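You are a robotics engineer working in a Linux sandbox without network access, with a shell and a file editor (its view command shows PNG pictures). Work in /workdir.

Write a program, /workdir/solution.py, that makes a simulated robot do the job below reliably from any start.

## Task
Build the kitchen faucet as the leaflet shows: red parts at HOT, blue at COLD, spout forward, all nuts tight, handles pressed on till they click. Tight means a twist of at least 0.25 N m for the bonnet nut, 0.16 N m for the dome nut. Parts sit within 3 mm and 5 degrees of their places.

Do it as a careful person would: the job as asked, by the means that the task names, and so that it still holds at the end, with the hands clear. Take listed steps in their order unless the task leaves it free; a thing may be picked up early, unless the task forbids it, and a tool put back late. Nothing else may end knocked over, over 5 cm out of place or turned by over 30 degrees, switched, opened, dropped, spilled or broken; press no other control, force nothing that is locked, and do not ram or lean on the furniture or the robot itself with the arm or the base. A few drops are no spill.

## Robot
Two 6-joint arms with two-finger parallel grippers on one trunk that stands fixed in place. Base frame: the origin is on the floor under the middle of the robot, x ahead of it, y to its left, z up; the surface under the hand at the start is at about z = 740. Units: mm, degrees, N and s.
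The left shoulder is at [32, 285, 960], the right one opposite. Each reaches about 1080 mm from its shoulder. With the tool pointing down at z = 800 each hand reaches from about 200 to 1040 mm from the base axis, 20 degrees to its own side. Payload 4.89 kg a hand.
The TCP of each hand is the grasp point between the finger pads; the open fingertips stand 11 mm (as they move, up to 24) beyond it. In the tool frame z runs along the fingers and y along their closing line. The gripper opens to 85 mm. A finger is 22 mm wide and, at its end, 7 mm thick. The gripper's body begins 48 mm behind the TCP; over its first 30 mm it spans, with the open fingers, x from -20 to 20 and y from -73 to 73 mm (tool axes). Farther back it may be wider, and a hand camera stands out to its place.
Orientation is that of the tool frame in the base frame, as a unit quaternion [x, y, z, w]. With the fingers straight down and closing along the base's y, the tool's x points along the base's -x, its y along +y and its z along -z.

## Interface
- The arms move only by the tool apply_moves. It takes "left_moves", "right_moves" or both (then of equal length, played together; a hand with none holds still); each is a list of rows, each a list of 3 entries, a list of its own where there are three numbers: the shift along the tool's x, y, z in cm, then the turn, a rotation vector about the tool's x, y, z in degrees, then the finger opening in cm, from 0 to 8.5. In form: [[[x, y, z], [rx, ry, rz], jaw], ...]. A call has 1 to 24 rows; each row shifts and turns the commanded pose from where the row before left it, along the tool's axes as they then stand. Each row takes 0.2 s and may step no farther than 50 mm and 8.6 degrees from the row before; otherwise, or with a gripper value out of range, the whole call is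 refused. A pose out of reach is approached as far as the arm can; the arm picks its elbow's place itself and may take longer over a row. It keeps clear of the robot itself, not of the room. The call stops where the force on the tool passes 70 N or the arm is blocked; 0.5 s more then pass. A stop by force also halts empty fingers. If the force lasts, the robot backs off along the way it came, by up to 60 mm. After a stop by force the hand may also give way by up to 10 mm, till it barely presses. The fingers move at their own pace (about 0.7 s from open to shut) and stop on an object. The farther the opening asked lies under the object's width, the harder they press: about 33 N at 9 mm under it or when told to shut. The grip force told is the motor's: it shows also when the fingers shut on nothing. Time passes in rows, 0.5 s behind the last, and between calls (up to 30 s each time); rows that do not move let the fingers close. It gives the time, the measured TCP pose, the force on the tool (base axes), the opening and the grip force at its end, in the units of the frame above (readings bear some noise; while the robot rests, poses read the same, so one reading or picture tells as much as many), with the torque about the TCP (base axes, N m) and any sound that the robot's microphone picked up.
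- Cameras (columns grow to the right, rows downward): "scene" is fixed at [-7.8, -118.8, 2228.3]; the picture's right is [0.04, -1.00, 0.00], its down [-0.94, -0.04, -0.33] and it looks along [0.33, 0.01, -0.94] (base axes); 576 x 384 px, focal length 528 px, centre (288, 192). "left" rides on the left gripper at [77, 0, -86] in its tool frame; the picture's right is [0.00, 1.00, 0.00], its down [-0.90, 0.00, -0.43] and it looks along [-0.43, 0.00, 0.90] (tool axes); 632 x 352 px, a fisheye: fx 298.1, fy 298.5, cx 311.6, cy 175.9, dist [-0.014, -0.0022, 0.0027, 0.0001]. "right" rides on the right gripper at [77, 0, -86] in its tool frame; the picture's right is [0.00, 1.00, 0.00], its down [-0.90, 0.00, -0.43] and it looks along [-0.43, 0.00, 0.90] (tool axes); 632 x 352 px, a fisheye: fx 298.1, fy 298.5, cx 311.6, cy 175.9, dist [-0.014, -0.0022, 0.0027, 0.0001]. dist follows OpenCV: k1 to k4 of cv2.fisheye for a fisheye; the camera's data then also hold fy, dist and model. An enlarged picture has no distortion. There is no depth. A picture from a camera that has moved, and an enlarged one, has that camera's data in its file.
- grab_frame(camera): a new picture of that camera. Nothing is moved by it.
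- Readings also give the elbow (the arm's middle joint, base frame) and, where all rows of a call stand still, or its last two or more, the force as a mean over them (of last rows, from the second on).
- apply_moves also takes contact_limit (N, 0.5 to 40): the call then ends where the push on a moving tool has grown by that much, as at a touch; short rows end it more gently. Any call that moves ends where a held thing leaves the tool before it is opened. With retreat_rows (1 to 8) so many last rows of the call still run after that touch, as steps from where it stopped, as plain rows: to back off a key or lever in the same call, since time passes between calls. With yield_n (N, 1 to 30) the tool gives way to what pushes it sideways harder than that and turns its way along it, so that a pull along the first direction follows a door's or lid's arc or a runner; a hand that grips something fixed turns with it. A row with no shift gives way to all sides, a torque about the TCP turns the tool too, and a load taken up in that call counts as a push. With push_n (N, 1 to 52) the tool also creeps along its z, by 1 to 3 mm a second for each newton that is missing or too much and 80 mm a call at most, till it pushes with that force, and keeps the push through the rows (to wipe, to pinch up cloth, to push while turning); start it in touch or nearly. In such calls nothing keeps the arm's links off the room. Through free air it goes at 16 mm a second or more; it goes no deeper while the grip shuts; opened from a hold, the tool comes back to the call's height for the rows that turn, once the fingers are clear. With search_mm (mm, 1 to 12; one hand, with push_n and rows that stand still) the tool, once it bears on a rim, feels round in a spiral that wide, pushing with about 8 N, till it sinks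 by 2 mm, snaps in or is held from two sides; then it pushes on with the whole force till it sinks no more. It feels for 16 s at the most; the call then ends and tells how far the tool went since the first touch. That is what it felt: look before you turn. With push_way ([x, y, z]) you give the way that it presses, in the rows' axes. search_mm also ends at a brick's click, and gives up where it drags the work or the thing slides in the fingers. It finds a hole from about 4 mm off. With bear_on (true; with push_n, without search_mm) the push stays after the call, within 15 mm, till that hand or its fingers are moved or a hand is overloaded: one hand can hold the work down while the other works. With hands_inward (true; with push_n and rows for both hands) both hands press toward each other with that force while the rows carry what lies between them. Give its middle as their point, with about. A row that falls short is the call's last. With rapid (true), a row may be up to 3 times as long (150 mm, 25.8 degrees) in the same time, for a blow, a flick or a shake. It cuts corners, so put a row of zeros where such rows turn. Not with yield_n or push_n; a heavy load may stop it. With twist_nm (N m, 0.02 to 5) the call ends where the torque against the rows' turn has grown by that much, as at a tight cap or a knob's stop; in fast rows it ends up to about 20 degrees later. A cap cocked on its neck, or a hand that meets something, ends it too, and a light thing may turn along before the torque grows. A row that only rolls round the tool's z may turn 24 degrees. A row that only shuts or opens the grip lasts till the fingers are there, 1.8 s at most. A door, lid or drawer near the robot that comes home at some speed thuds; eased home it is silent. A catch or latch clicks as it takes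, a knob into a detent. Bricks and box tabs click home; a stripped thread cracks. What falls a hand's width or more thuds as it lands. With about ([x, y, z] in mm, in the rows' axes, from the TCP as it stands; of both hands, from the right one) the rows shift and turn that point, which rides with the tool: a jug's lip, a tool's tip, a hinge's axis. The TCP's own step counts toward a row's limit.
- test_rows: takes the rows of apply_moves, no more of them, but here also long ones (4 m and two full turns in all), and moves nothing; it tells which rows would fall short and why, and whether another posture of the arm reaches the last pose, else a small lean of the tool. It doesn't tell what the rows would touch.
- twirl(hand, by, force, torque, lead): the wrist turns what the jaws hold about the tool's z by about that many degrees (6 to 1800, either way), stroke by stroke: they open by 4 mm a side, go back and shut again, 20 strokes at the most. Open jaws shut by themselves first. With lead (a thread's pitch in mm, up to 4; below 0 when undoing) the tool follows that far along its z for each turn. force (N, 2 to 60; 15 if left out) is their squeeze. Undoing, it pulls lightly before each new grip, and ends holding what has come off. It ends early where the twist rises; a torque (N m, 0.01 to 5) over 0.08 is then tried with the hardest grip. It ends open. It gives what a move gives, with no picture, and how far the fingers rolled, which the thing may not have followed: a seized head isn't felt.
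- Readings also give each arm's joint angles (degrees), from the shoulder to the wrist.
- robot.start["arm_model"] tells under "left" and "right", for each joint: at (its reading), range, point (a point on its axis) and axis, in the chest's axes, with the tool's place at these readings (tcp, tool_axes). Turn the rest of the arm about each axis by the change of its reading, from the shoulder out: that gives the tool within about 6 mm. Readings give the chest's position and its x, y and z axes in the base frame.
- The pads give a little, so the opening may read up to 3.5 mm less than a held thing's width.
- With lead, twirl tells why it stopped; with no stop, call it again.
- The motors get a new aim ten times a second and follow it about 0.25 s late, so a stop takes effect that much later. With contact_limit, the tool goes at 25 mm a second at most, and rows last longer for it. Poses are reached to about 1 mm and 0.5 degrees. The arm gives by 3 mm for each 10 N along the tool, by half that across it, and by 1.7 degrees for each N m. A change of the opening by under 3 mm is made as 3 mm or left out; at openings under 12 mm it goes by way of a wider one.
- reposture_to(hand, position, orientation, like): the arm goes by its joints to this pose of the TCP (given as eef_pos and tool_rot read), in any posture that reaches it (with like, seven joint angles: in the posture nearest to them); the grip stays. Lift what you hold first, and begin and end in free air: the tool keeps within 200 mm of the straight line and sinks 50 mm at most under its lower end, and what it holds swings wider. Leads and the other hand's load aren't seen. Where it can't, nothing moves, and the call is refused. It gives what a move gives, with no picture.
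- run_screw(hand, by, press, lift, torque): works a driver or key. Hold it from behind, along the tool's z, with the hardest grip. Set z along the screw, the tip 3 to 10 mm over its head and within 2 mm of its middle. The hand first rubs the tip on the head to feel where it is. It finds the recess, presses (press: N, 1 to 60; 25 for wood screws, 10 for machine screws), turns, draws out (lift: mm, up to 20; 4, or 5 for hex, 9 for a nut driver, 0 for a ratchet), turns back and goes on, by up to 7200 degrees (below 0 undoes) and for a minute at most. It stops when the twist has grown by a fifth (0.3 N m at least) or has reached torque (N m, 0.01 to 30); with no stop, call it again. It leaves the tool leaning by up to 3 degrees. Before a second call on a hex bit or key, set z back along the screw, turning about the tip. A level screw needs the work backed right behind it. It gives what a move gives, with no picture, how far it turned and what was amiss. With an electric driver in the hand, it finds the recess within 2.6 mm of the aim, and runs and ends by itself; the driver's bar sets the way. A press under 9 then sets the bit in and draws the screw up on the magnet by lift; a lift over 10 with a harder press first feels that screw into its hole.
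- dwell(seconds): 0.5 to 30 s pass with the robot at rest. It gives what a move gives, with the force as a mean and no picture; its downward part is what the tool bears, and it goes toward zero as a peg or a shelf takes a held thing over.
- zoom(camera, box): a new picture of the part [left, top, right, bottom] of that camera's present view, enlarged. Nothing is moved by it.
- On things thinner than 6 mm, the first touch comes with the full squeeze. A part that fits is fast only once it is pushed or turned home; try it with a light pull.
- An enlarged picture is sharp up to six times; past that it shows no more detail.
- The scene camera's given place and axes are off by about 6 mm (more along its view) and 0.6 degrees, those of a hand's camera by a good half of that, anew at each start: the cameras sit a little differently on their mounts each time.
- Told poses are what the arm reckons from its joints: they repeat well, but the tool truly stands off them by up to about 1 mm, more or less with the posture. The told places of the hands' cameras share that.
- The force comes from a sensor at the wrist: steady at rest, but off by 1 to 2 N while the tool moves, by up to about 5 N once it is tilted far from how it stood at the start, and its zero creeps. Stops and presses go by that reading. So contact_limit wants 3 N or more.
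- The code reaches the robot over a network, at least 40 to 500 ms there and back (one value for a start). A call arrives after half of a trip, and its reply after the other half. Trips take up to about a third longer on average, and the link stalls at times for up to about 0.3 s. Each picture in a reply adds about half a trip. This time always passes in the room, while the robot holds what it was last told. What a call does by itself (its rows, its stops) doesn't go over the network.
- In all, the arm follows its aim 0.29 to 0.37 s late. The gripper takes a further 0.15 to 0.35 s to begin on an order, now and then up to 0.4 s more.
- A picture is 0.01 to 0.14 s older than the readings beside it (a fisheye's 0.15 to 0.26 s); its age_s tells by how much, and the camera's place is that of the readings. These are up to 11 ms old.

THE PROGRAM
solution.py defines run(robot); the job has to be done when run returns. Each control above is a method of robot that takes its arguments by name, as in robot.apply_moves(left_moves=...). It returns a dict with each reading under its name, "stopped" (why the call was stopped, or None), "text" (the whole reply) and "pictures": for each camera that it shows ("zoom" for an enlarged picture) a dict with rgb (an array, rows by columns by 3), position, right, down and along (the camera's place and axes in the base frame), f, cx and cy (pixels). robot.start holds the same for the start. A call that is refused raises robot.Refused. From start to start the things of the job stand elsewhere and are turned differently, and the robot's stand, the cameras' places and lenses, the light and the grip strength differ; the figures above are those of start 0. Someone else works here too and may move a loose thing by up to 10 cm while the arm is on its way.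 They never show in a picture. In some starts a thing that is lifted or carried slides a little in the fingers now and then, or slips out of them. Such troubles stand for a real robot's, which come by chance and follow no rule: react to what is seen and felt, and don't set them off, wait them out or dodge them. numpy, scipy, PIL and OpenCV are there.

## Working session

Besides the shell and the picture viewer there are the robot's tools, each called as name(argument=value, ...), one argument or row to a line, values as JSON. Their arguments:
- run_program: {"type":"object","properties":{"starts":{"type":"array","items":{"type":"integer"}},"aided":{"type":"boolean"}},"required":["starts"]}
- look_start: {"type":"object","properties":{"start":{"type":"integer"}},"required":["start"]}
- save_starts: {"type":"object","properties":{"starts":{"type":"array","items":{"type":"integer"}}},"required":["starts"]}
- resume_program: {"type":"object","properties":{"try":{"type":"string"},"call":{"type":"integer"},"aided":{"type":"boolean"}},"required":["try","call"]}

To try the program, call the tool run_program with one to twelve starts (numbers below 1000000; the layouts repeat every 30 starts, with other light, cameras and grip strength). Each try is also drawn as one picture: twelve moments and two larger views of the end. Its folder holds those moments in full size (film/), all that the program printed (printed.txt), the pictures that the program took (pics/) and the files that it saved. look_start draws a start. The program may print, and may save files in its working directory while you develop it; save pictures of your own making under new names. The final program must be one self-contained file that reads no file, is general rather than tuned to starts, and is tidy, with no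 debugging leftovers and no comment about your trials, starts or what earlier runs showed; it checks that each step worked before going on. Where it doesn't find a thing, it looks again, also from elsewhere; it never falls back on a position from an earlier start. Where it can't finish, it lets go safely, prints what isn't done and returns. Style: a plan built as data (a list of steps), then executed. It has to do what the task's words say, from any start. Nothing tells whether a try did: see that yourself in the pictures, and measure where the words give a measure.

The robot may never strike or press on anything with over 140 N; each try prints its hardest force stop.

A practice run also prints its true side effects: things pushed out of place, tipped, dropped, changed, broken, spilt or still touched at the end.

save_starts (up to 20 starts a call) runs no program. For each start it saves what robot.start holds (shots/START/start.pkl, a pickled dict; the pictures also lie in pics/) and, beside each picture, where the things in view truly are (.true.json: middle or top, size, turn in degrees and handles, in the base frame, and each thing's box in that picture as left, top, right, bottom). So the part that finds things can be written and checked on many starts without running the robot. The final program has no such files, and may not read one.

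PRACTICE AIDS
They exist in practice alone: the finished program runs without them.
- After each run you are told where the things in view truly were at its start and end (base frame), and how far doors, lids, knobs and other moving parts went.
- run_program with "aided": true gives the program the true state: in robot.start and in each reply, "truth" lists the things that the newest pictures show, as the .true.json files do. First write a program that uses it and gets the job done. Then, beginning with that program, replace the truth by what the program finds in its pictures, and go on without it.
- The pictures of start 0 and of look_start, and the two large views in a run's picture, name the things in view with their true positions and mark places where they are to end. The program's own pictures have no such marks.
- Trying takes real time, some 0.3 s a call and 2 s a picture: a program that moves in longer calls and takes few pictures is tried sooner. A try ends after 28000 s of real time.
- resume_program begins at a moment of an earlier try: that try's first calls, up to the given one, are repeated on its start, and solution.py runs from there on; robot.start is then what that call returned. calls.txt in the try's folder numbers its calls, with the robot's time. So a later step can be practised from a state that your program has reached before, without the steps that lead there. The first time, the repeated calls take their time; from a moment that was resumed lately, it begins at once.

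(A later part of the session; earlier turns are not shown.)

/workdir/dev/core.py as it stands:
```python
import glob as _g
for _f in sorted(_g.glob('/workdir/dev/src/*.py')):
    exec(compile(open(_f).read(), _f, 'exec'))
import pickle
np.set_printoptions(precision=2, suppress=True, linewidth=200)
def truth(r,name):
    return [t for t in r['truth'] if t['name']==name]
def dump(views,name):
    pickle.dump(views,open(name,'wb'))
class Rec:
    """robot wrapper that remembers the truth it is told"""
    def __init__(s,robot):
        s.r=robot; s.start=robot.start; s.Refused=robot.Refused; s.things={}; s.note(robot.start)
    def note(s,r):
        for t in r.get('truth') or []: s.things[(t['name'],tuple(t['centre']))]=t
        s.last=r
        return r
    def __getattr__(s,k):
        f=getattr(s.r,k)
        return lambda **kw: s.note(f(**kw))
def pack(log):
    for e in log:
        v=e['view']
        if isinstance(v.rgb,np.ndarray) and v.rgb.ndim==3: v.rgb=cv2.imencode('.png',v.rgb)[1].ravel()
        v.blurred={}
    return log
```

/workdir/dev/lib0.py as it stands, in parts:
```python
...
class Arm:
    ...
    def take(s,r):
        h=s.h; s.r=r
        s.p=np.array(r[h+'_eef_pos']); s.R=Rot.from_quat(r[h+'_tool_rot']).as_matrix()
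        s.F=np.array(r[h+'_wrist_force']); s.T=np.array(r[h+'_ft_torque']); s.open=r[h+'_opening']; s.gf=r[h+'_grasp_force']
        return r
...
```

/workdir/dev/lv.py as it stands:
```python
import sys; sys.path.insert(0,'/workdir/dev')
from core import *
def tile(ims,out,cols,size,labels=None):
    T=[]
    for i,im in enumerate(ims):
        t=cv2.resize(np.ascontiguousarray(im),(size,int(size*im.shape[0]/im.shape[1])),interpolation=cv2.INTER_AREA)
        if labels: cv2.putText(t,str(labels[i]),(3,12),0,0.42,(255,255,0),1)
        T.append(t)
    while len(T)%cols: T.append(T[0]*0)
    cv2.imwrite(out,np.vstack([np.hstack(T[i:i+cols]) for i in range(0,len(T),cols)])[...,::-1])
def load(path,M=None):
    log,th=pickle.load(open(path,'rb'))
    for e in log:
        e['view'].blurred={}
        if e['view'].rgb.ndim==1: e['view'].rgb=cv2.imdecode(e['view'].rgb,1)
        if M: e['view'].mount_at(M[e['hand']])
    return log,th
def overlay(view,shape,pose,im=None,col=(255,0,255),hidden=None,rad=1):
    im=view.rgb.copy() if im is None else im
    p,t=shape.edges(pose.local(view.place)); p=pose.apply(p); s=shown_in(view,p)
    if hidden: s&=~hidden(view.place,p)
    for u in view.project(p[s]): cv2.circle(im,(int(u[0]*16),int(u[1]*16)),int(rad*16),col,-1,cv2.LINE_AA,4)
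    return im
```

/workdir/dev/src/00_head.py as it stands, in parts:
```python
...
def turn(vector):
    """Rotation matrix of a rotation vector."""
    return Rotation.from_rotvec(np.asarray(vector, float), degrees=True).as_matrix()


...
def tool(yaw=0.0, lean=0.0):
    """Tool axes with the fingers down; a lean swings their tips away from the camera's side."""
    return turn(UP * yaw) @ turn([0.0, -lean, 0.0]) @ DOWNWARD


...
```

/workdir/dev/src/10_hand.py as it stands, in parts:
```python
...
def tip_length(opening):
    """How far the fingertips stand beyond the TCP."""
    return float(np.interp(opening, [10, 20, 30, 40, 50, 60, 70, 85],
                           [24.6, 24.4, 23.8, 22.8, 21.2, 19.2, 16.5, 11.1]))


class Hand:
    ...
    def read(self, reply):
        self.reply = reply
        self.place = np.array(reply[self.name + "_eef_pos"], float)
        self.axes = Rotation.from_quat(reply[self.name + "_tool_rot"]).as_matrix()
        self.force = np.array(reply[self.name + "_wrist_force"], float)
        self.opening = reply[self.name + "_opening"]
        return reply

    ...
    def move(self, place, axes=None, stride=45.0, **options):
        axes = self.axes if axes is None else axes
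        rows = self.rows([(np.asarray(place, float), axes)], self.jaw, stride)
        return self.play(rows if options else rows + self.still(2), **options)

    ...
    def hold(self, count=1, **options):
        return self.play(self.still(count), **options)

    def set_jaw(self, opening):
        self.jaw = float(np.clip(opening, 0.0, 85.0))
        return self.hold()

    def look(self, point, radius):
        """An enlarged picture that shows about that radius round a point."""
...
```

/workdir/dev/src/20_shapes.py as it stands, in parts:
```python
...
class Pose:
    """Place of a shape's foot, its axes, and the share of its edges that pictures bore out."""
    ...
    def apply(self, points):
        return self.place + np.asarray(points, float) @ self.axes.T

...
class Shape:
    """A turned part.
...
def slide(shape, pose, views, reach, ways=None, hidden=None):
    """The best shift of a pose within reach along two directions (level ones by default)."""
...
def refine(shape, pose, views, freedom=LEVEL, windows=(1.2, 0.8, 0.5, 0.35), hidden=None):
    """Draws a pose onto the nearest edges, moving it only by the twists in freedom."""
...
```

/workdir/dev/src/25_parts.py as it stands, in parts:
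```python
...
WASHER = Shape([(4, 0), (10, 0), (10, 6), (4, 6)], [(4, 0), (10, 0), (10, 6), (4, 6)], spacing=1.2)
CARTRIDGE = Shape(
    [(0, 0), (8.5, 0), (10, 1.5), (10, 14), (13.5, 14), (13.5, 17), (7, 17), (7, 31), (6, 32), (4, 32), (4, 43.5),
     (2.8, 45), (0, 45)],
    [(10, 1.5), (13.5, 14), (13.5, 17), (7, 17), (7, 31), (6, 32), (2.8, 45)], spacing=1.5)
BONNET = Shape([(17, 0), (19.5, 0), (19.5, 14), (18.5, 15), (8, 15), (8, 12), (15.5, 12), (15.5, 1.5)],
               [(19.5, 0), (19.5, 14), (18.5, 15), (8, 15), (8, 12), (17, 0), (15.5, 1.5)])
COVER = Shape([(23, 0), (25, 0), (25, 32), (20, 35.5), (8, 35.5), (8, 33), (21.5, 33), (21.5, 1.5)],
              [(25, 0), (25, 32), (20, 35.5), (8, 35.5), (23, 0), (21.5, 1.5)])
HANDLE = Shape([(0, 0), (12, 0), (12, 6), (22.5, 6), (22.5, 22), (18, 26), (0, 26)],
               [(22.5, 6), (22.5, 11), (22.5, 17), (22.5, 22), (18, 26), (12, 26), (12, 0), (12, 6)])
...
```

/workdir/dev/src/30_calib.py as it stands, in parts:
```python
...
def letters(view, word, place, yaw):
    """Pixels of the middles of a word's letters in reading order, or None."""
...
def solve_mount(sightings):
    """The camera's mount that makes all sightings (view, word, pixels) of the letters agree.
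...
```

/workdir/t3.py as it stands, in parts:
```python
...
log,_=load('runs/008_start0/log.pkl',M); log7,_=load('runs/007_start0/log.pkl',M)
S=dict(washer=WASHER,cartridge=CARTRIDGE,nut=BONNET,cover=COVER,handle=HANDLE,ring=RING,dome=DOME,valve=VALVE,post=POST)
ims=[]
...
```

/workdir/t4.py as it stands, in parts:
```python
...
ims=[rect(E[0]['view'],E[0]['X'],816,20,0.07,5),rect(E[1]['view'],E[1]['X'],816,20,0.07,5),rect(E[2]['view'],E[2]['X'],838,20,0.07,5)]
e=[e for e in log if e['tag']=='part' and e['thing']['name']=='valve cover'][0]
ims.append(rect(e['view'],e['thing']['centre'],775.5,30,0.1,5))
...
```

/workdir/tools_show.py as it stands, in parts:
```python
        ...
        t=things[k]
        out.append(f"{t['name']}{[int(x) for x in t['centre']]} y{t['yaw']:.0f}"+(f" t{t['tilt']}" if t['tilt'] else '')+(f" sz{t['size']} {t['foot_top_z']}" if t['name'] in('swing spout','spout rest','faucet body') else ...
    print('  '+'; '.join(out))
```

View /tmp/v/a.png

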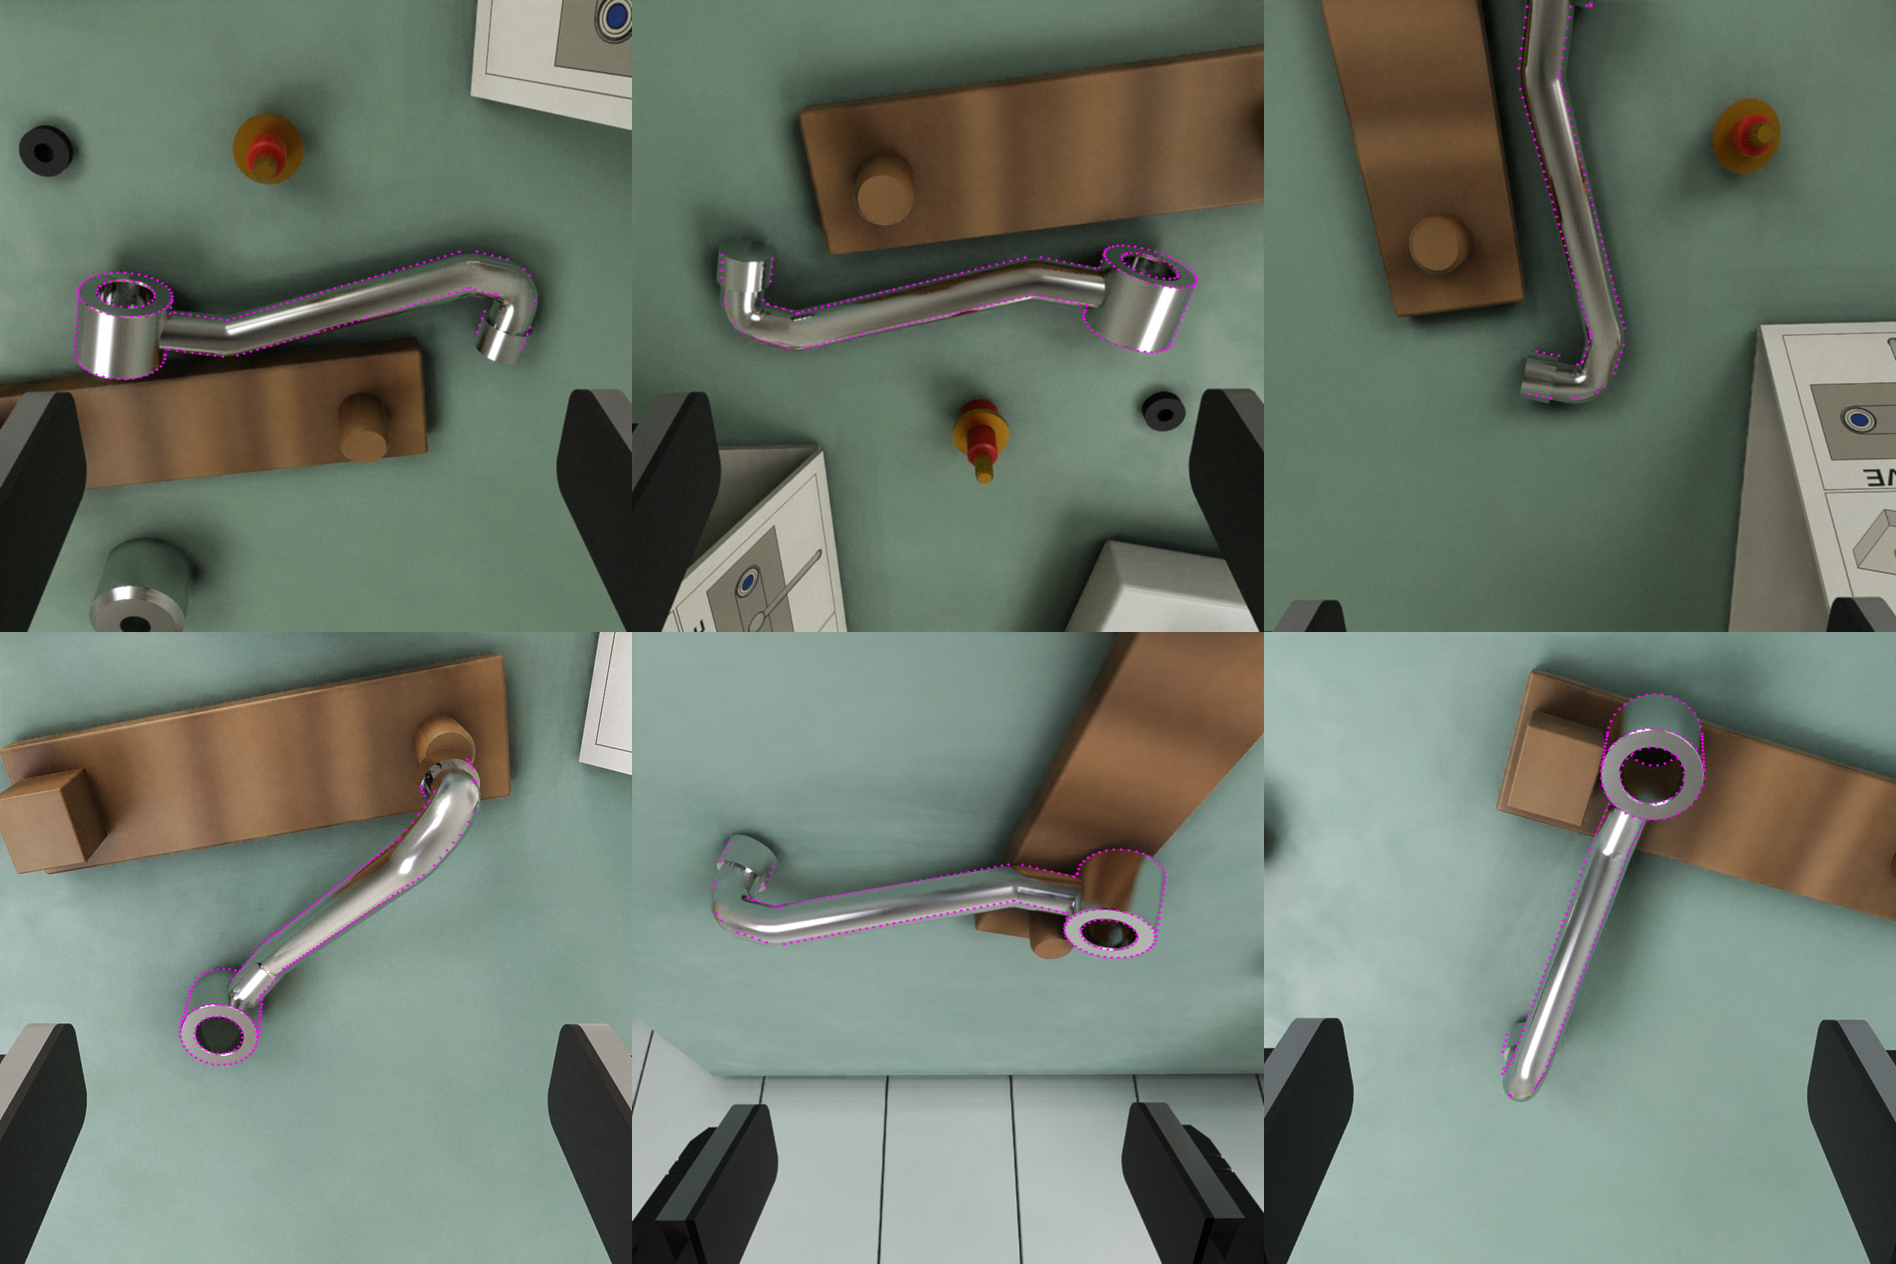

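```bash
cd /workdir; python3 - <<'E'
p='dev/src/25_parts.py'
s=open(p).read()
a=s.index('COVER ='); b=s.index('HANDLE =')
s=s[:a]+'''COVER = Shape([(23, 0), (24.7, 0), (24.7, 31.5), (20.6, 35.5), (7.8, 35.5), (7.8, 33), (21.5, 33), (21.5, 1.5)],
              [(24.7, 0), (24.7, 31.5), (20.6, 35.5), (7.8, 35.5), (23, 0), (21.5, 1.5)])
'''+s[b:]
a=s.index('VALVE =')
s=s[:a]+'''SPOUT = Shape([(11.7, 0), (19, 0), (19, 30), (11.7, 30)], [(11.7, 0), (19, 0), (19, 30), (11.7, 30)],
              tube=[(19, 0, 15, 8), (45, 0, 15, 8), (140, 0, 64.6, 8), (158, 0, 63, 8), (165, 0, 56.5, 8),
                    (165, 0, 44, 8), (165, 0, 43.9, 10.5), (165, 0, 31, 10.5)])
VALVE = Shape([(0, 0), (14.8, 0), (14.8, 22.4), (13.5, 24), (11.8, 24), (10.6, 22.6), (10.6, 4), (0, 4)],
              [(14.8, 22.4), (13.5, 24), (11.8, 24), (10.6, 22.6)], spacing=1.5)
POST = Shape([(0, 0), (11, 0), (11, 36.5), (9.4, 37), (9.4, 46), (8, 48), (0, 48)], [(9.4, 46), (8, 48)], spacing=1.2)
'''
open(p,'w').write(s)
E
cat > solution.py <<'E'
import sys, os, re, time
sys.path.insert(0,'/workdir/dev')
from core import *
def brief(r): return ' | '.join(l for l in r['text'].split('\n') if not re.match(r'(left_|right_|chest|time_s)',l))[:400]
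def run(robot):
    t0=time.time()
    robot=Rec(robot)
    L,R=Hand(robot,'left'),Hand(robot,'right')
    log=[]
    def keep(tag,H,v,**kw): log.append(dict(tag=tag,hand=H.name,view=v,**kw)); return v
    def park(H): H.move(at(H.place,max(H.place[2],930))); H.move([430,H.side*430,1080],tool())
    for H in (L,R): park(H)
    robot.grab_frame(camera='scene')
    things=list(robot.things.values())
    b=truth(robot.start,'faucet body')[0]; c=np.array(b['centre']); by=b['yaw']+90; Rb=turn(UP*by)
    W={'HOT':c+Rb@[-51,99,-13],'COLD':c+Rb@[-51,-99,-13]}
    P=[at(c+Rb@[0,y,0],790) for y in (100,0,-100)]
    S={}
    for H in (L,R):
        s=H.side; near,far=('HOT','COLD') if s>0 else ('COLD','HOT')
        mid=(W['HOT']+W['COLD'])/2; Sg=[]
        for (p,yaw,ws) in ((at(mid,1000)+[0,45*s,0],-90*s,W),(at(mid,1000)-[0,45*s,0],90*s,W),(at(W[far],870),90*s,(far,)),(at(W[far],845),0,(far,)),(at(W[near],880),-90*s,(near,)),(at(W[near],845),0,(near,)),(at(W[near],880),90*s,(near,))):
            H.move(p,tool(yaw))
            for w in ws:
                v=H.look(W[w],48); px=letters(v,w,W[w],by)
                if px is not None: Sg.append((v,w,px))
        H.mount,pl,r=solve_mount(Sg); print(H.name,len(Sg),H.mount,round(r,3),pl['HOT'].mean(0),pl['COLD'].mean(0))
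        H.move(at(H.place,880),tool())
        for i in (0,1,2):
            sh=POST if i==1 else VALVE
            H.move(P[i]+[0,0,sh.height+50],tool()); v=keep('post',H,H.look(P[i]+[0,0,sh.height-5],25))
            p=refine(sh,slide(sh,Pose(P[i]),[v],4),[v]); S[H.name,i]=p.place; print(H.name,i,p.place,round(p.match,2),p.place-(v.tool_place-H.place))
        park(H)
    def find(name,side=None):
        ts=[t for t in things if t['name']==name]
        return sorted(ts,key=lambda t:-t['centre'][1])[0 if side!=-1 else -1]
    def rep(H,what): print(f'   {what}: t={H.reply["time_s"]:.0f} pos',H.place,'F',H.force,'T',np.array(H.reply[H.name+'_ft_torque']),'open',H.opening,H.reply[H.name+'_grasp_force'],H.reply['stopped'],brief(H.reply))
    def pick(H,t,shape,width,tipz,jaw,z0=740,yaw=0):
        X=at(t['centre'],z0); H.jaw=width+16
        H.move(at(X,900),tool(yaw)); H.move(X+[0,0,shape.height+55]); v=keep('part',H,H.look(X+[0,0,shape.height/2],38))
        p=refine(shape,slide(shape,Pose(X),[v],4),[v]); print(t['name'],p.place,round(p.match,2))
        H.move(at(p.place,z0+tipz+tip_length(width))); H.set_jaw(jaw); rep(H,'gripped')
        off=(p.place-H.place)@H.axes
        H.move(at(H.place,900),stride=20)
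        v=keep('held',H,H.look(H.place+H.axes@off+[0,0,shape.height/2],38))
        g=Pose(H.place+H.axes@off); q=refine(shape,g,[v],LEVEL); f=refine(shape,q,[v],FREE)
        print('   held',q.place-g.place,round(q.match,2),f.place-g.place,round(f.tilt,1),round(f.match,2))
        return (q.place-v.tool_place)@v.tool_axes
    def bring(H,i,off,z,yaw=0):
        A=tool(yaw); goal=at(S[H.name,i],z)-A@off
        H.move(at(goal,910),A,stride=30); H.move(goal,A,stride=20)
        v=keep('over',H,H.look(at(S[H.name,i],z),35)); print('   err',v.tool_place-goal,H.place-goal)
    def down(H,dz,limit=4):
        H.move(H.place-[0,0,dz],stride=2,contact_limit=limit); rep(H,'down')
    def leave(H,i,width,z):
        H.set_jaw(width+10); H.move(H.place+[0,0,50],stride=20); keep('done',H,H.look(at(S[H.name,i],z),35))
        r=robot.last; print('   truth',[(t['name'],t['centre'],t['tilt'],t['yaw']) for t in r['truth'] if gap(t['centre'],S[H.name,i])<90 and 'body' not in t['name']])
        H.move(at(H.place,920))
    try:
        for H,i in ((L,0),(R,2)):
            off=pick(H,find('seat washer',H.side),WASHER,20,3,15.5); bring(H,i,off,816); down(H,4.5); leave(H,i,20,805); park(H)
        for H,i,n in ((R,0,'hot'),(L,2,'cold')):
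            off=pick(H,find(n+' cartridge'),CARTRIDGE,14,20,9); bring(H,i,off,817); down(H,19); leave(H,i,14,825); park(H)
        for H,i in ((L,0),(R,2)):
            off=pick(H,find('bonnet nut',H.side),BONNET,39,4,34); bring(H,i,off,848); down(H,45)
            for k in range(3):
                H.read(robot.twirl(hand=H.name,by=1800,force=20,torque=0.35,lead=1.5)); rep(H,'twirl')
                if 'tight' in H.reply['text'] or 'rose' in H.reply['text'] or 'twist' in H.reply['text']: break
            leave(H,i,39,820); park(H)
        for H,i in ((L,0),(R,2)):
            off=pick(H,find('valve cover',H.side),COVER,49.4,15,44); bring(H,i,off,848); down(H,45); down(H,15); leave(H,i,49.4,820); park(H)
        for H,i,n in ((R,0,'hot'),(L,2,'cold')):
            off=pick(H,find(n+' handle'),HANDLE,45,8,39); bring(H,i,off,848); down(H,20)
            H.hold(10,push_n=20); rep(H,'push20'); H.hold(10,push_n=40); rep(H,'push40'); leave(H,i,45,845); park(H)
    finally:
        dump((pack(log),(things,{'left':L.mount,'right':R.mount},S)),'log.pkl'); print('real',time.time()-t0)
E
```

```text
(no output)
```

run_program(
  starts=[0],
  aided=true,
)

```text
start 0: the program ran to its end; ended at 604 s after 237 calls; force stops 0; side effects: none; picture: runs/010_start0/film.png
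truly, at the start (base frame, mm): faucet body middle [550.0, -6.0, 789.0], turned -92.0 degrees; seat washer middle [649.0, 276.0, 743.0], turned 86.0 degrees; hot cartridge middle [448.0, -299.0, 763.0], turned 35.0 degrees; valve cover middle [539.0, 249.0, 758.0], turned -104.0 degrees; seat washer middle [422.0, -232.0, 743.0], turned -57.0 degrees; cold cartridge middle [433.0, 389.0, 763.0], turned -40.0 degrees; valve cover middle [737.0, -255.0, 758.0], turned 166.0 degrees; slip ring middle [386.0, 95.0, 757.0], turned -90.0 degrees; swing spout middle [669.0, -508.0, 775.0], turned 0.0 degrees; slip ring middle [386.0, 25.0, 757.0], turned -90.0 degrees; bonnet nut middle [386.0, 233.0, 747.0], turned -74.0 degrees; hot handle middle [368.0, -357.0, 753.0], turned -131.0 degrees; bonnet nut middle [356.0, -142.0, 747.0], turned -54.0 degrees; cold handle middle [444.0, 307.0, 753.0], turned -100.0 degrees; dome nut middle [675.0, 349.0, 751.0], turned -85.0 degrees; spout rest middle [620.0, -428.0, 763.0], turned -105.0 degrees
truly, at the end (base frame, mm): faucet body middle [550.0, -6.0, 789.0], turned -92.0 degrees; seat washer middle [553.0, 94.0, 797.0], turned 82.0 degrees; hot cartridge middle [552.0, 94.0, 823.0], turned 36.0 degrees; valve cover middle [553.0, 94.0, 808.0], turned -104.0 degrees; seat washer middle [547.0, -107.0, 797.0], turned -56.0 degrees; cold cartridge middle [547.0, -106.0, 823.0], turned -40.0 degrees; valve cover middle [548.0, -106.0, 808.0], turned 166.0 degrees; slip ring middle [386.0, 95.0, 757.0], turned -90.0 degrees; swing spout middle [669.0, -508.0, 775.0], turned 0.0 degrees; slip ring middle [386.0, 25.0, 757.0], turned -90.0 degrees; bonnet nut middle [553.0, 93.0, 812.0], turned -83.0 degrees; hot handle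 middle [553.0, 94.0, 846.0], turned -135.0 degrees; bonnet nut middle [547.0, -106.0, 812.0], turned -63.0 degrees; cold handle middle [547.0, -106.0, 846.0], turned -105.0 degrees; dome nut middle [675.0, 349.0, 751.0], turned -85.0 degrees; spout rest middle [620.0, -428.0, 763.0], turned -105.0 degrees
-0.07]
   down: t=550 pos [553.2  93.7 863.3] F [-0.7  0.   0.3] T [ 0.01 -0.04  0.02] open 44.1 19.0 stopped in row 10 (right hand): the force on the tool changed by as much as was asked; the commanded pose now lies on the row's line, as far along as the tool got right joints allow a turn about the tool's z of: [140.0, -210.0] | stopped in row 10 (right hand): the force on the tool changed by as much as was asked; the commanded pose now lies on the row's line, as far along as the tool got
   push20: t=552 pos [553.8  93.5 847.1] F [-0.4 -1.3  9. ] T [-0.05 -0.04  0.02] open 43.3 16.4 None right joints allow a turn about the tool's z of: [140.0, -210.0]
   push40: t=555 pos [554.1  94.  844.1] F [-6.7 -4.4 40.1] T [-0.25  0.14  0.02] open 43.7 19.5 None right joints allow a turn about the tool's z of: [140.0, -210.0]
   truth [('seat washer', [553.0, 94.0, 797.0], 0, 82.0), ('hot cartridge', [552.0, 94.0, 823.0], 0, 36.0), ('valve cover', [553.0, 94.0, 808.0], 0, -104.0), ('bonnet nut', [553.0, 94.0, 812.0], 0, -83.0), ('hot handle', [553.0, 94.0, 846.0], 0, -135.0)]
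cold handle [444.74 307.73 740.  ] 0.88
   gripped: t=574 pos [445.1 308.1 769.6] F [0.1 0.3 0.1] T [ 0.   -0.06 -0.02] open 44.5 19.7 None left joints allow a turn about the tool's z of: [170.0, -170.0]
   held [-0.1  1.1  0. ] 0.77 [-0.12  0.94 -0.12] 0.5 0.77
   err [-0.09  0.96 -0.14] [0.08 0.01 0.17]
   down: t=586 pos [ 547.8 -106.1  863.3] F [0.  0.2 0.8] T [-0.01 -0.03 -0.01] open 44.5 19.1 stopped in row 9 (left hand): the force on the tool changed by as much as was asked; the commanded pose now lies on the row's line, as far along as the tool got left joints allow a turn about the tool's z of: [210.0, -130.0] | stopped in row 9 (left hand): the force on the tool changed by as much as was asked; the commanded pose now lies on the row's line, as far along as the tool got
   push20: t=589 pos [ 548.3 -106.6  850.8] F [ 0.1 -0.2 11.8] T [ 0.05  0.   -0.01] open 43.3 18.7 None left joints allow a turn about the tool's z of: [210.0, -130.0]
   push40: t=592 pos [ 548.5 -106.8  844.6] F [-5.5  4.7 39.1] T [0.25 0.14 0.03] open 43.7 18.7 None left joints allow a turn about the tool's z of: [210.0, -130.0]
   truth [('seat washer', [547.0, -107.0, 797.0], 0, -56.0), ('cold cartridge', [547.0, -106.0, 823.0], 0, -40.0), ('valve cover', [548.0, -106.0, 808.0], 0, 166.0), ('bonnet nut', [547.0, -106.0, 812.0], 0, -63.0), ('cold handle', [547.0, -106.0, 846.0], 0, -105.0)]
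real 729.5742485523224
```

```bash
cd /workdir; sed -e 's/right joints allow.*//; s/left joints allow.*//' runs/010_start0/printed.txt | cut -c1-420; cat > /tmp/a.py <<'E'
import sys; sys.path.insert(0,'/workdir/dev')
from lv import *
log,(th,M,S)=load('runs/010_start0/log.pkl')
es=[e for e in log if e['tag'] in('held','over','done')]
es=[e for k,e in enumerate(es) if (k//3)%2==0]
tile([e['view'].rgb for e in es],'/tmp/v/a.png',6,320,[e['tag'] for e in es])
E
python3 /tmp/a.py
```

```text
left 9 [-5.09 -1.08  9.99 -0.22 -0.3   0.09] 0.139 [502.21  94.83 776.  ] [ 495.3  -103.85  776.  ]
left 0 [552.92  94.19 790.  ] 0.98 [552.9   93.21 790.1 ]
left 1 [549.99  -5.98 790.  ] 0.91 [550.28  -6.78 789.71]
left 2 [ 547.46 -106.02  790.  ] 0.97 [ 547.52 -106.64  790.16]
right 9 [ 0.15  0.13 -2.89  0.02  0.02  0.33] 0.15 [502.98  94.46 776.  ] [ 495.82 -104.49  776.  ]
right 0 [553.61  93.35 790.  ] 0.97 [553.72  93.47 789.72]
right 1 [550.51  -6.43 790.  ] 0.91 [550.69  -6.67 789.7 ]
right 2 [ 547.51 -106.93  790.  ] 0.95 [ 547.82 -106.71  789.92]
seat washer [649.25 276.55 740.  ] 0.94
   gripped: t=108 pos [649.2 276.1 767.3] F [0.1 0.5 0.6] T [-0.07  0.02  0.  ] open 17.9 6.8 None 
   held [0.11 0.69 0.  ] 0.76 [ 2.97  0.37 -4.08] 0.8 0.96
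   err [ 0.18  1.48 -0.74] [ 0.2   0.66 -0.69]
   down: t=118 pos [553.   94.1 838.7] F [0.2 0.6 0.6] T [-0.1   0.06  0.01] open 17.9 7.6 None 
   truth [('seat washer', [553.0, 94.0, 797.0], 0, 82.0)]
seat washer [ 422.86 -232.07  740.  ] 1.0
   gripped: t=135 pos [ 423.2 -231.7  768. ] F [ 0.1  0.  -0.1] T [0.   0.02 0.02] open 18.2 5.9 None 
   held [0.27 0.5  0.  ] 0.74 [ 2.98  0.34 -3.99] 0.9 0.96
   err [-0.42 -0.4   0.49] [-0.04 -0.66  0.41]
   down: t=144 pos [ 547.2 -107.8  839.4] F [-0.2 -0.3 -0.2] T [0.04 0.   0.02] open 18.2 6.3 None 
   truth [('seat washer', [547.0, -107.0, 797.0], 0, -56.0)]
hot cartridge [ 449.03 -298.84  740.  ] 0.8
   gripped: t=162 pos [ 449.6 -298.5  784.8] F [ 0.   0.2 -0.2] T [-0.05  0.02  0.03] open 14.1 19.5 None 
   held [-0.38  0.25  0.  ] 0.84 [-0.86  0.25  1.19] 0.5 0.88
   err [-0.95 -0.03  0.38] [-0.63 -0.18  0.18]
   down: t=174 pos [553.8  93.6 844.9] F [-0.1  0.1 -0.2] T [-0.02 -0.03  0.02] open 14.1 19.1 stopped in row 10 (right hand): the force on the tool changed by as much as was asked; the commanded pose now lies on the row's line, as far along as the tool got 
   truth [('seat washer', [553.0, 94.0, 797.0], 0, 82.0), ('hot cartridge', [552.0, 94.0, 823.0], 0, 36.0)]
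cold cartridge [433.66 389.39 740.  ] 0.89
   gripped: t=192 pos [433.1 389.2 784.7] F [0.3 0.3 0.9] T [-0.03  0.04  0.  ] open 13.7 19.0 None 
   held [-0.18  0.36  0.  ] 0.92 [-0.19  0.17  0.22] 0.5 0.92
   err [-0.22  0.76  0.35] [0.09 0.08 0.26]
   down: t=205 pos [ 547.1 -106.4  845.4] F [-0.2  0.3  0.9] T [-0.06 -0.05  0.01] open 13.7 18.9 stopped in row 10 (left hand): the force on the tool changed by as much as was asked; the commanded pose now lies on the row's line, as far along as the tool got 
   truth [('seat washer', [547.0, -107.0, 797.0], 0, -56.0), ('cold cartridge', [547.0, -106.0, 823.0], 0, -40.0)]
bonnet nut [386.38 233.19 740.  ] 0.95
   gripped: t=223 pos [387.2 233.3 767.4] F [-1.   0.8  3.3] T [-0.05 -0.06 -0.02] open 37.6 19.9 None 
   held [-0.11  0.73  0.  ] 0.79 [ 0.38  0.68 -0.91] 0.1 0.86
   err [ 0.14  0.62 -0.12] [ 0.34  0.   -0.27]
   down: t=236 pos [554.3  93.6 837.3] F [-0.6  0.4  0.7] T [-0.08 -0.04  0.01] open 37.6 19.7 stopped in row 21 (left hand): the force on the tool changed by as much as was asked; the commanded pose now lies on the row's line, as far along as the tool got 
   twirl: t=303 pos [552.8  93.3 833.8] F [-0.2  0.6  0.3] T [-0.07 -0.04  0.  ] open 57.4 0.1 None fingers rolled: 1070.0 | strokes: 7
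   twirl: t=325 pos [553.   93.4 834.2] F [-0.2  0.6  0.2] T [-0.07 -0.03  0.  ] open 57.4 0.1 the twist at the wrist rose to the torque asked for fingers rolled: 10.0 | strokes: 2 | stopped: the twist at the wrist rose to the torque asked for
   truth [('seat washer', [553.0, 94.0, 797.0], 0, 82.0), ('hot cartridge', [552.0, 94.0, 823.0], 0, 36.0), ('bonnet nut', [553.0, 94.0, 812.0], 0, -83.0)]
bonnet nut [ 356.93 -141.76  740.  ] 0.93
   gripped: t=342 pos [ 356.5 -142.5  766.5] F [-0.3  0.  -0.3] T [-0.01 -0.02  0.01] open 38.8 19.5 None 
   held [ 0.01 -0.68  0.  ] 0.88 [-0.06 -0.67  0.12] 0.1 0.85
   err [-0.11  0.55  0.88] [-0.    0.07  0.4 ]
   down: t=355 pos [ 547.1 -106.7  836.4] F [-0.2  0.4  0.5] T [-0.1  -0.03  0.  ] open 38.8 19.3 stopped in row 21 (right hand): the force on the tool changed by as much as was asked; the commanded pose now lies on the row's line, as far along as the tool got 
   twirl: t=423 pos [ 547.7 -106.6  832.3] F [ 0.3  0.1 -0.3] T [-0.02  0.05  0.  ] open 57.8 0.0 None fingers rolled: 1030.0 | strokes: 7
   twirl: t=451 pos [ 547.4 -106.7  831.8] F [ 0.1 -0.1 -0.6] T [0.04 0.   0.01] open 57.8 0.1 the twist at the wrist rose to the torque asked for fingers rolled: 132.0 | strokes: 3 | stopped: the twist at the wrist rose to the torque asked for
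   truth [('seat washer', [547.0, -107.0, 797.0], 0, -56.0), ('cold cartridge', [547.0, -106.0, 823.0], 0, -40.0), ('bonnet nut', [547.0, -106.0, 812.0], 0, -64.0)]
valve cover [539.73 249.89 740.  ] 0.96
   gripped: t=469 pos [540.4 250.4 776.6] F [ 0.  -0.1  0.1] T [ 0.04 -0.01  0.01] open 48.6 18.9 None 
   held [-0.14  1.36  0.  ] 0.86 [-0.01  1.34  0.05] 0.4 0.85
   err [ 0.01  0.91 -0.12] [-0.22  0.33 -0.1 ]
   down: t=482 pos [554.   94.3 838.8] F [0.2 0.3 0.2] T [-0.02  0.03  0.  ] open 48.6 18.5 None 
   down: t=485 pos [553.9  94.2 826.4] F [0.  0.  0.5] T [-0.01 -0.06 -0.01] open 48.6 18.5 stopped in row 8 (left hand): the force on the tool changed by as much as was asked; the commanded pose now lies on the row's line, as far along as the tool got 
   truth [('seat washer', [553.0, 94.0, 797.0], 0, 82.0), ('hot cartridge', [552.0, 94.0, 823.0], 0, 36.0), ('valve cover', [553.0, 94.0, 808.0], 0, -104.0), ('bonnet nut', [553.0, 93.0, 812.0], 0, -83.0)]
valve cover [ 737.65 -255.04  740.  ] 0.95
   gripped: t=503 pos [ 737.6 -254.2  776.4] F [-0.4 -0.2 -0.6] T [ 0.01 -0.02  0.02] open 49.0 18.7 None 
   held [-0.2   0.92  0.  ] 0.81 [-0.3   0.89  0.49] 0.4 0.83
   err [-0.15 -0.29  0.9 ] [-0.16 -0.17  0.95]
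   down: t=517 pos [ 548.1 -107.3  839.4] F [-0.4 -0.1 -0.7] T [ 0.02 -0.05  0.02] open 49.0 18.8 None 
   down: t=519 pos [ 548.1 -107.4  826. ] F [-0.1  0.   0. ] T [ 0.   -0.03  0.03] open 48.6 19.1 stopped in row 8 (right hand): the force on the tool changed by as much as was asked; the commanded pose now lies on the row's line, as far along as the tool got 
   truth [('seat washer', [547.0, -107.0, 797.0], 0, -56.0), ('cold cartridge', [547.0, -106.0, 823.0], 0, -40.0), ('valve cover', [547.0, -107.0, 808.0], 0, 166.0), ('bonnet nut', [547.0, -106.0, 812.0], 0, -63.0)]
hot handle [ 368.69 -357.62  740.  ] 0.83
   gripped: t=537 pos [ 368.2 -357.5  770.2] F [-0.5  0.1 -0.3] T [ 0.03 -0.03  0.02] open 44.1 19.2 None 
   held [-0.38  0.17  0.  ] 0.79 [-0.44  0.21  0.18] 0.2 0.79
   err [-0.77 -0.41  0.15] [-0.46 -0.53 -0.07]
   down: t=550 pos [553.2  93.7 863.3] F [-0.7  0.   0.3] T [ 0.01 -0.04  0.02] open 44.1 19.0 stopped in row 10 (right hand): the force on the tool changed by as much as was asked; the commanded pose now lies on the row's line, as far along as the tool got 
   push20: t=552 pos [553.8  93.5 847.1] F [-0.4 -1.3  9. ] T [-0.05 -0.04  0.02] open 43.3 16.4 None 
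   push40: t=555 pos [554.1  94.  844.1] F [-6.7 -4.4 40.1] T [-0.25  0.14  0.02] open 43.7 19.5 None 
   truth [('seat washer', [553.0, 94.0, 797.0], 0, 82.0), ('hot cartridge', [552.0, 94.0, 823.0], 0, 36.0), ('valve cover', [553.0, 94.0, 808.0], 0, -104.0), ('bonnet nut', [553.0, 94.0, 812.0], 0, -83.0), ('hot handle', [553.0, 94.0, 846.0], 0, -135.0)]
cold handle [444.74 307.73 740.  ] 0.88
   gripped: t=574 pos [445.1 308.1 769.6] F [0.1 0.3 0.1] T [ 0.   -0.06 -0.02] open 44.5 19.7 None 
   held [-0.1  1.1  0. ] 0.77 [-0.12  0.94 -0.12] 0.5 0.77
   err [-0.09  0.96 -0.14] [0.08 0.01 0.17]
   down: t=586 pos [ 547.8 -106.1  863.3] F [0.  0.2 0.8] T [-0.01 -0.03 -0.01] open 44.5 19.1 stopped in row 9 (left hand): the force on the tool changed by as much as was asked; the commanded pose now lies on the row's line, as far along as the tool got 
   push20: t=589 pos [ 548.3 -106.6  850.8] F [ 0.1 -0.2 11.8] T [ 0.05  0.   -0.01] open 43.3 18.7 None 
   push40: t=592 pos [ 548.5 -106.8  844.6] F [-5.5  4.7 39.1] T [0.25 0.14 0.03] open 43.7 18.7 None 
   truth [('seat washer', [547.0, -107.0, 797.0], 0, -56.0), ('cold cartridge', [547.0, -106.0, 823.0], 0, -40.0), ('valve cover', [548.0, -106.0, 808.0], 0, 166.0), ('bonnet nut', [547.0, -106.0, 812.0], 0, -63.0), ('cold handle', [547.0, -106.0, 846.0], 0, -105.0)]
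real 729.5742485523224
```

View /tmp/v/a.png

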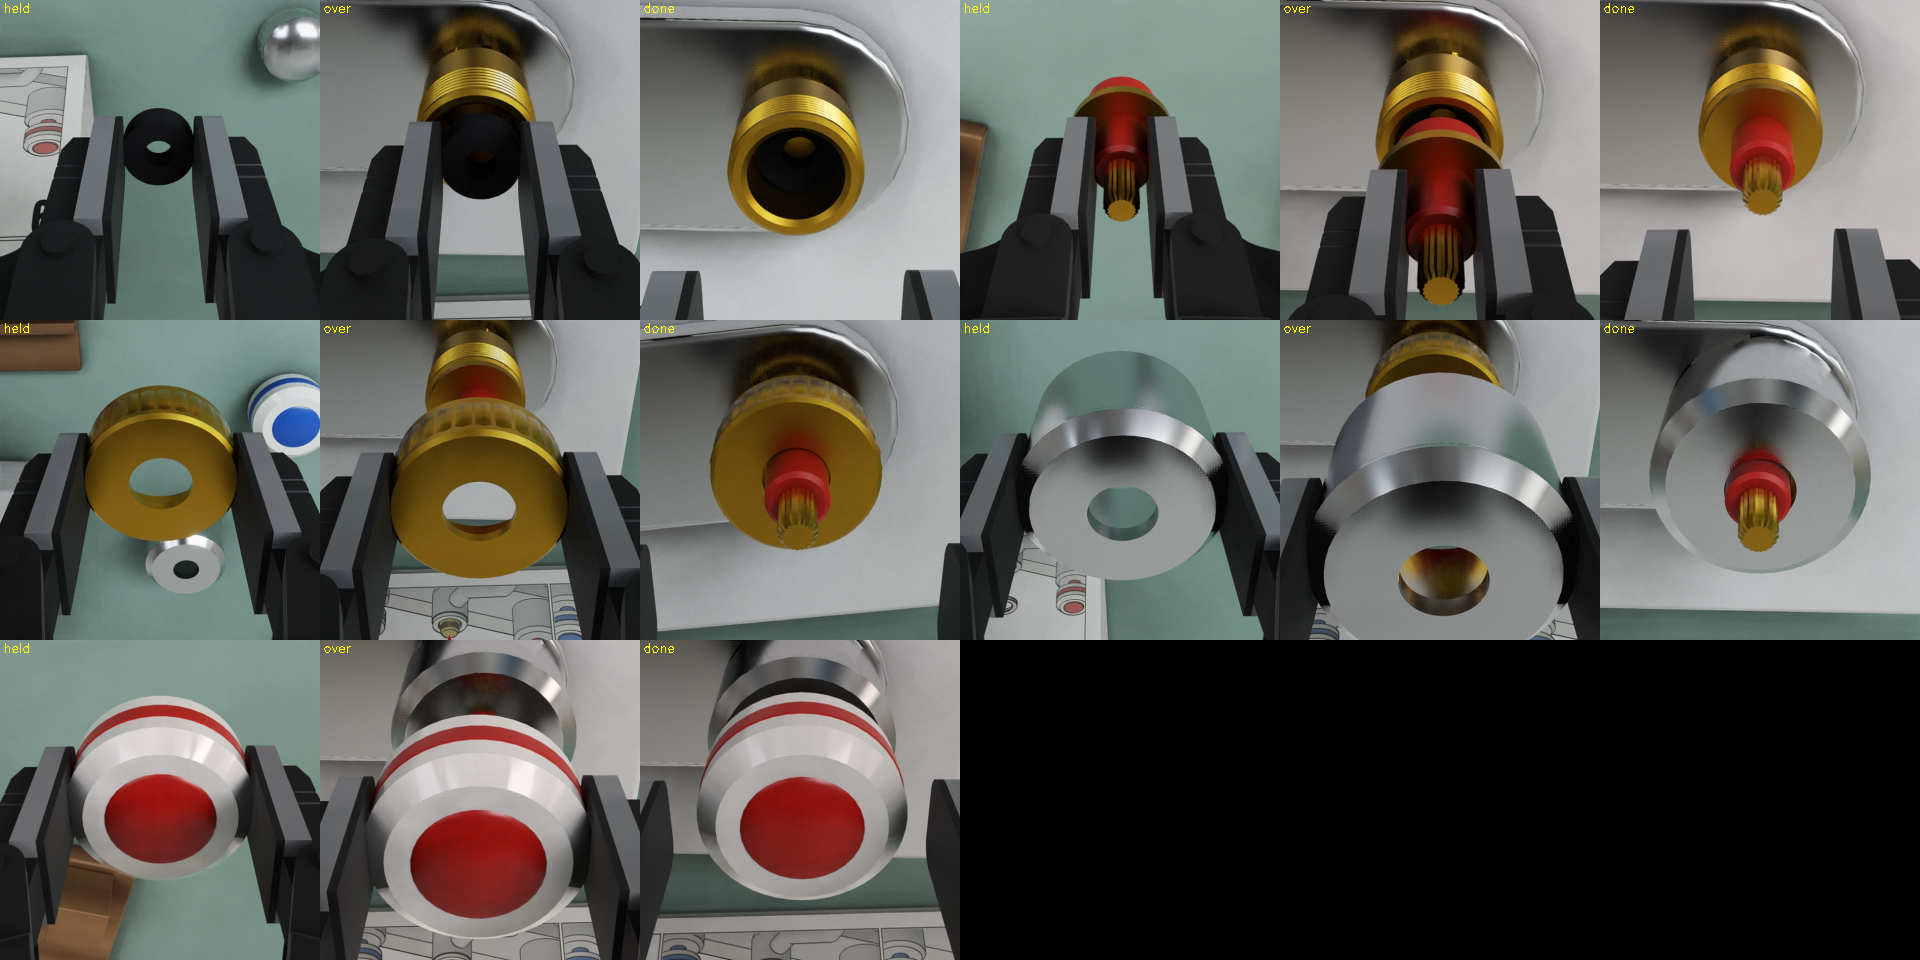

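```bash
cd /workdir; tail -3 runs/010_start0/calls.txt | cut -c1-200; cat > solution.py <<'E'
import sys, os, re, time
sys.path.insert(0,'/workdir/dev')
from core import *
def brief(r): return ' | '.join(l for l in r['text'].split('\n') if not re.match(r'(left|right|chest|time_s|stopped)',l))[:300]
def run(robot):
    t0=time.time()
    now=robot.start
    robot=Rec(robot)
    robot.start=pickle.load(open('/workdir/shots/0/start.pkl','rb'))
    L,R=Hand(robot,'left'),Hand(robot,'right')
    _,(things,M,S)=pickle.load(open('/workdir/runs/010_start0/log.pkl','rb'))
    for H in (L,R): H.read(now); H.mount=M[H.name]
    print(now.keys()); print(now['text'])
    log=[]
    def keep(tag,H,v,**kw): log.append(dict(tag=tag,hand=H.name,view=v,**kw)); return v
    def park(H): H.move(at(H.place,max(H.place[2],930))); H.move([430,H.side*430,1080],tool())
    def find(name,side=None):
        ts=[t for t in things if t['name']==name]
        return sorted(ts,key=lambda t:-t['centre'][1])[0 if side!=-1 else -1]
    def rep(H,what): print(f'   {what}: t={H.reply["time_s"]:.0f} pos',H.place,'F',H.force,'T',np.array(H.reply[H.name+'_ft_torque']),'open',H.opening,H.reply[H.name+'_grasp_force'],str(H.reply['stopped'])[:60],brief(H.reply))
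    def pick(H,t,shape,width,tipz,jaw,z0=740,yaw=0):
        X=at(t['centre'],z0); H.jaw=width+16
        H.move(at(X,920),tool(yaw)); H.move(X+[0,0,shape.height+55]); v=keep('part',H,H.look(X+[0,0,shape.height/2],38))
        p=refine(shape,slide(shape,Pose(X),[v],4),[v]); print(t['name'],p.place,round(p.match,2))
        H.move(at(p.place,z0+tipz+tip_length(width))); H.set_jaw(jaw); rep(H,'gripped')
        off=(p.place-H.place)@H.axes
        H.move(at(H.place,920),stride=20)
        v=keep('held',H,H.look(H.place+H.axes@off+[0,0,shape.height/2],38))
        g=Pose(H.place+H.axes@off); q=refine(shape,g,[v],LEVEL); f=refine(shape,q,[v],FREE)
        print('   held',q.place-g.place,round(q.match,2),f.place-g.place,round(f.tilt,1),round(f.match,2))
        return (q.place-v.tool_place)@v.tool_axes
    def bring(H,i,off,z,yaw=0):
        A=tool(yaw); goal=at(S[H.name,i],z)-A@off
        H.move(at(goal,920),A,stride=30); H.move(goal,A,stride=20)
        v=keep('over',H,H.look(at(S[H.name,i],z),35)); print('   err',v.tool_place-goal,H.place-goal)
    def down(H,dz,limit=4):
        H.move(H.place-[0,0,dz],stride=3,contact_limit=limit); rep(H,'down')
    def leave(H,i,width,z):
        H.set_jaw(width+10); H.move(H.place+[0,0,60],stride=20); keep('done',H,H.look(at(S[H.name,i],z),35))
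        r=robot.last; print('   truth',[(t['name'],t['centre'],t['tilt'],t['yaw']) for t in r['truth'] if gap(t['centre'],S[H.name,i])<90 and 'body' not in t['name']])
        H.move(at(H.place,930))
    try:
        for H,i in ((L,0),(R,2)):
            H.jaw=0; H.move(at(S[H.name,i],920),tool()); H.move(at(S[H.name,i],890)); down(H,12)
            for f in (10,15,20,25,30,35,40,45,50):
                H.hold(5,push_n=f); rep(H,f'push{f}')
                if 'click' in H.reply['text']: print({k:v for k,v in H.reply.items() if not k.startswith(('left','right','truth','text'))}); break
            H.move(at(H.place,890)); down(H,15)
            H.move(at(H.place,890)); leave(H,i,50,845); park(H)
        H=L
        off=pick(H,find('slip ring',1),RING,36,0.3,31,z0=755,yaw=90); bring(H,1,off,841,0); down(H,52); leave(H,1,36,800); park(H)
        H=R
        A=turn(UP*-91.7)@turn([0,16.9,0]); p=Pose(np.array([668.1,-422.4,759.1]),A)
        H.jaw=52; H.move(at(p.place,920),tool(-91.7))
        G=A@DOWNWARD
        H.move(p.apply([0,0,95]),G); v=keep('part',H,H.look(p.apply([20,0,20]),60)); q=refine(SPOUT,p,[v],FREE); print('spout',q.place,q.tilt,q.match)
        H.move(p.apply([0,0,12+tip_length(38)]),G,stride=5,contact_limit=8); rep(H,'at hub'); H.set_jaw(20); rep(H,'gripped')
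        rel=Pose((p.place-H.place)@H.axes,H.axes.T@p.axes)
        H.move(at(H.place,930),stride=15); H.move(H.place,tool(-91.7))
        g=Pose(H.place+H.axes@rel.place,H.axes@rel.axes); v=keep('held',H,H.look(g.apply([20,0,20]),70)); f=refine(SPOUT,g,[v],FREE,(3,2,1.2,0.8,0.5)); print('held',f.place-g.place,f.tilt,f.axis,f.match)
    finally:
        dump((pack(log),(things,{'left':L.mount,'right':R.mount},S)),'log.pkl'); print('real',time.time()-t0)
E
```

```text
235 598.1 s apply_moves
236 599.6 s apply_moves
237 603.4 s apply_moves
```

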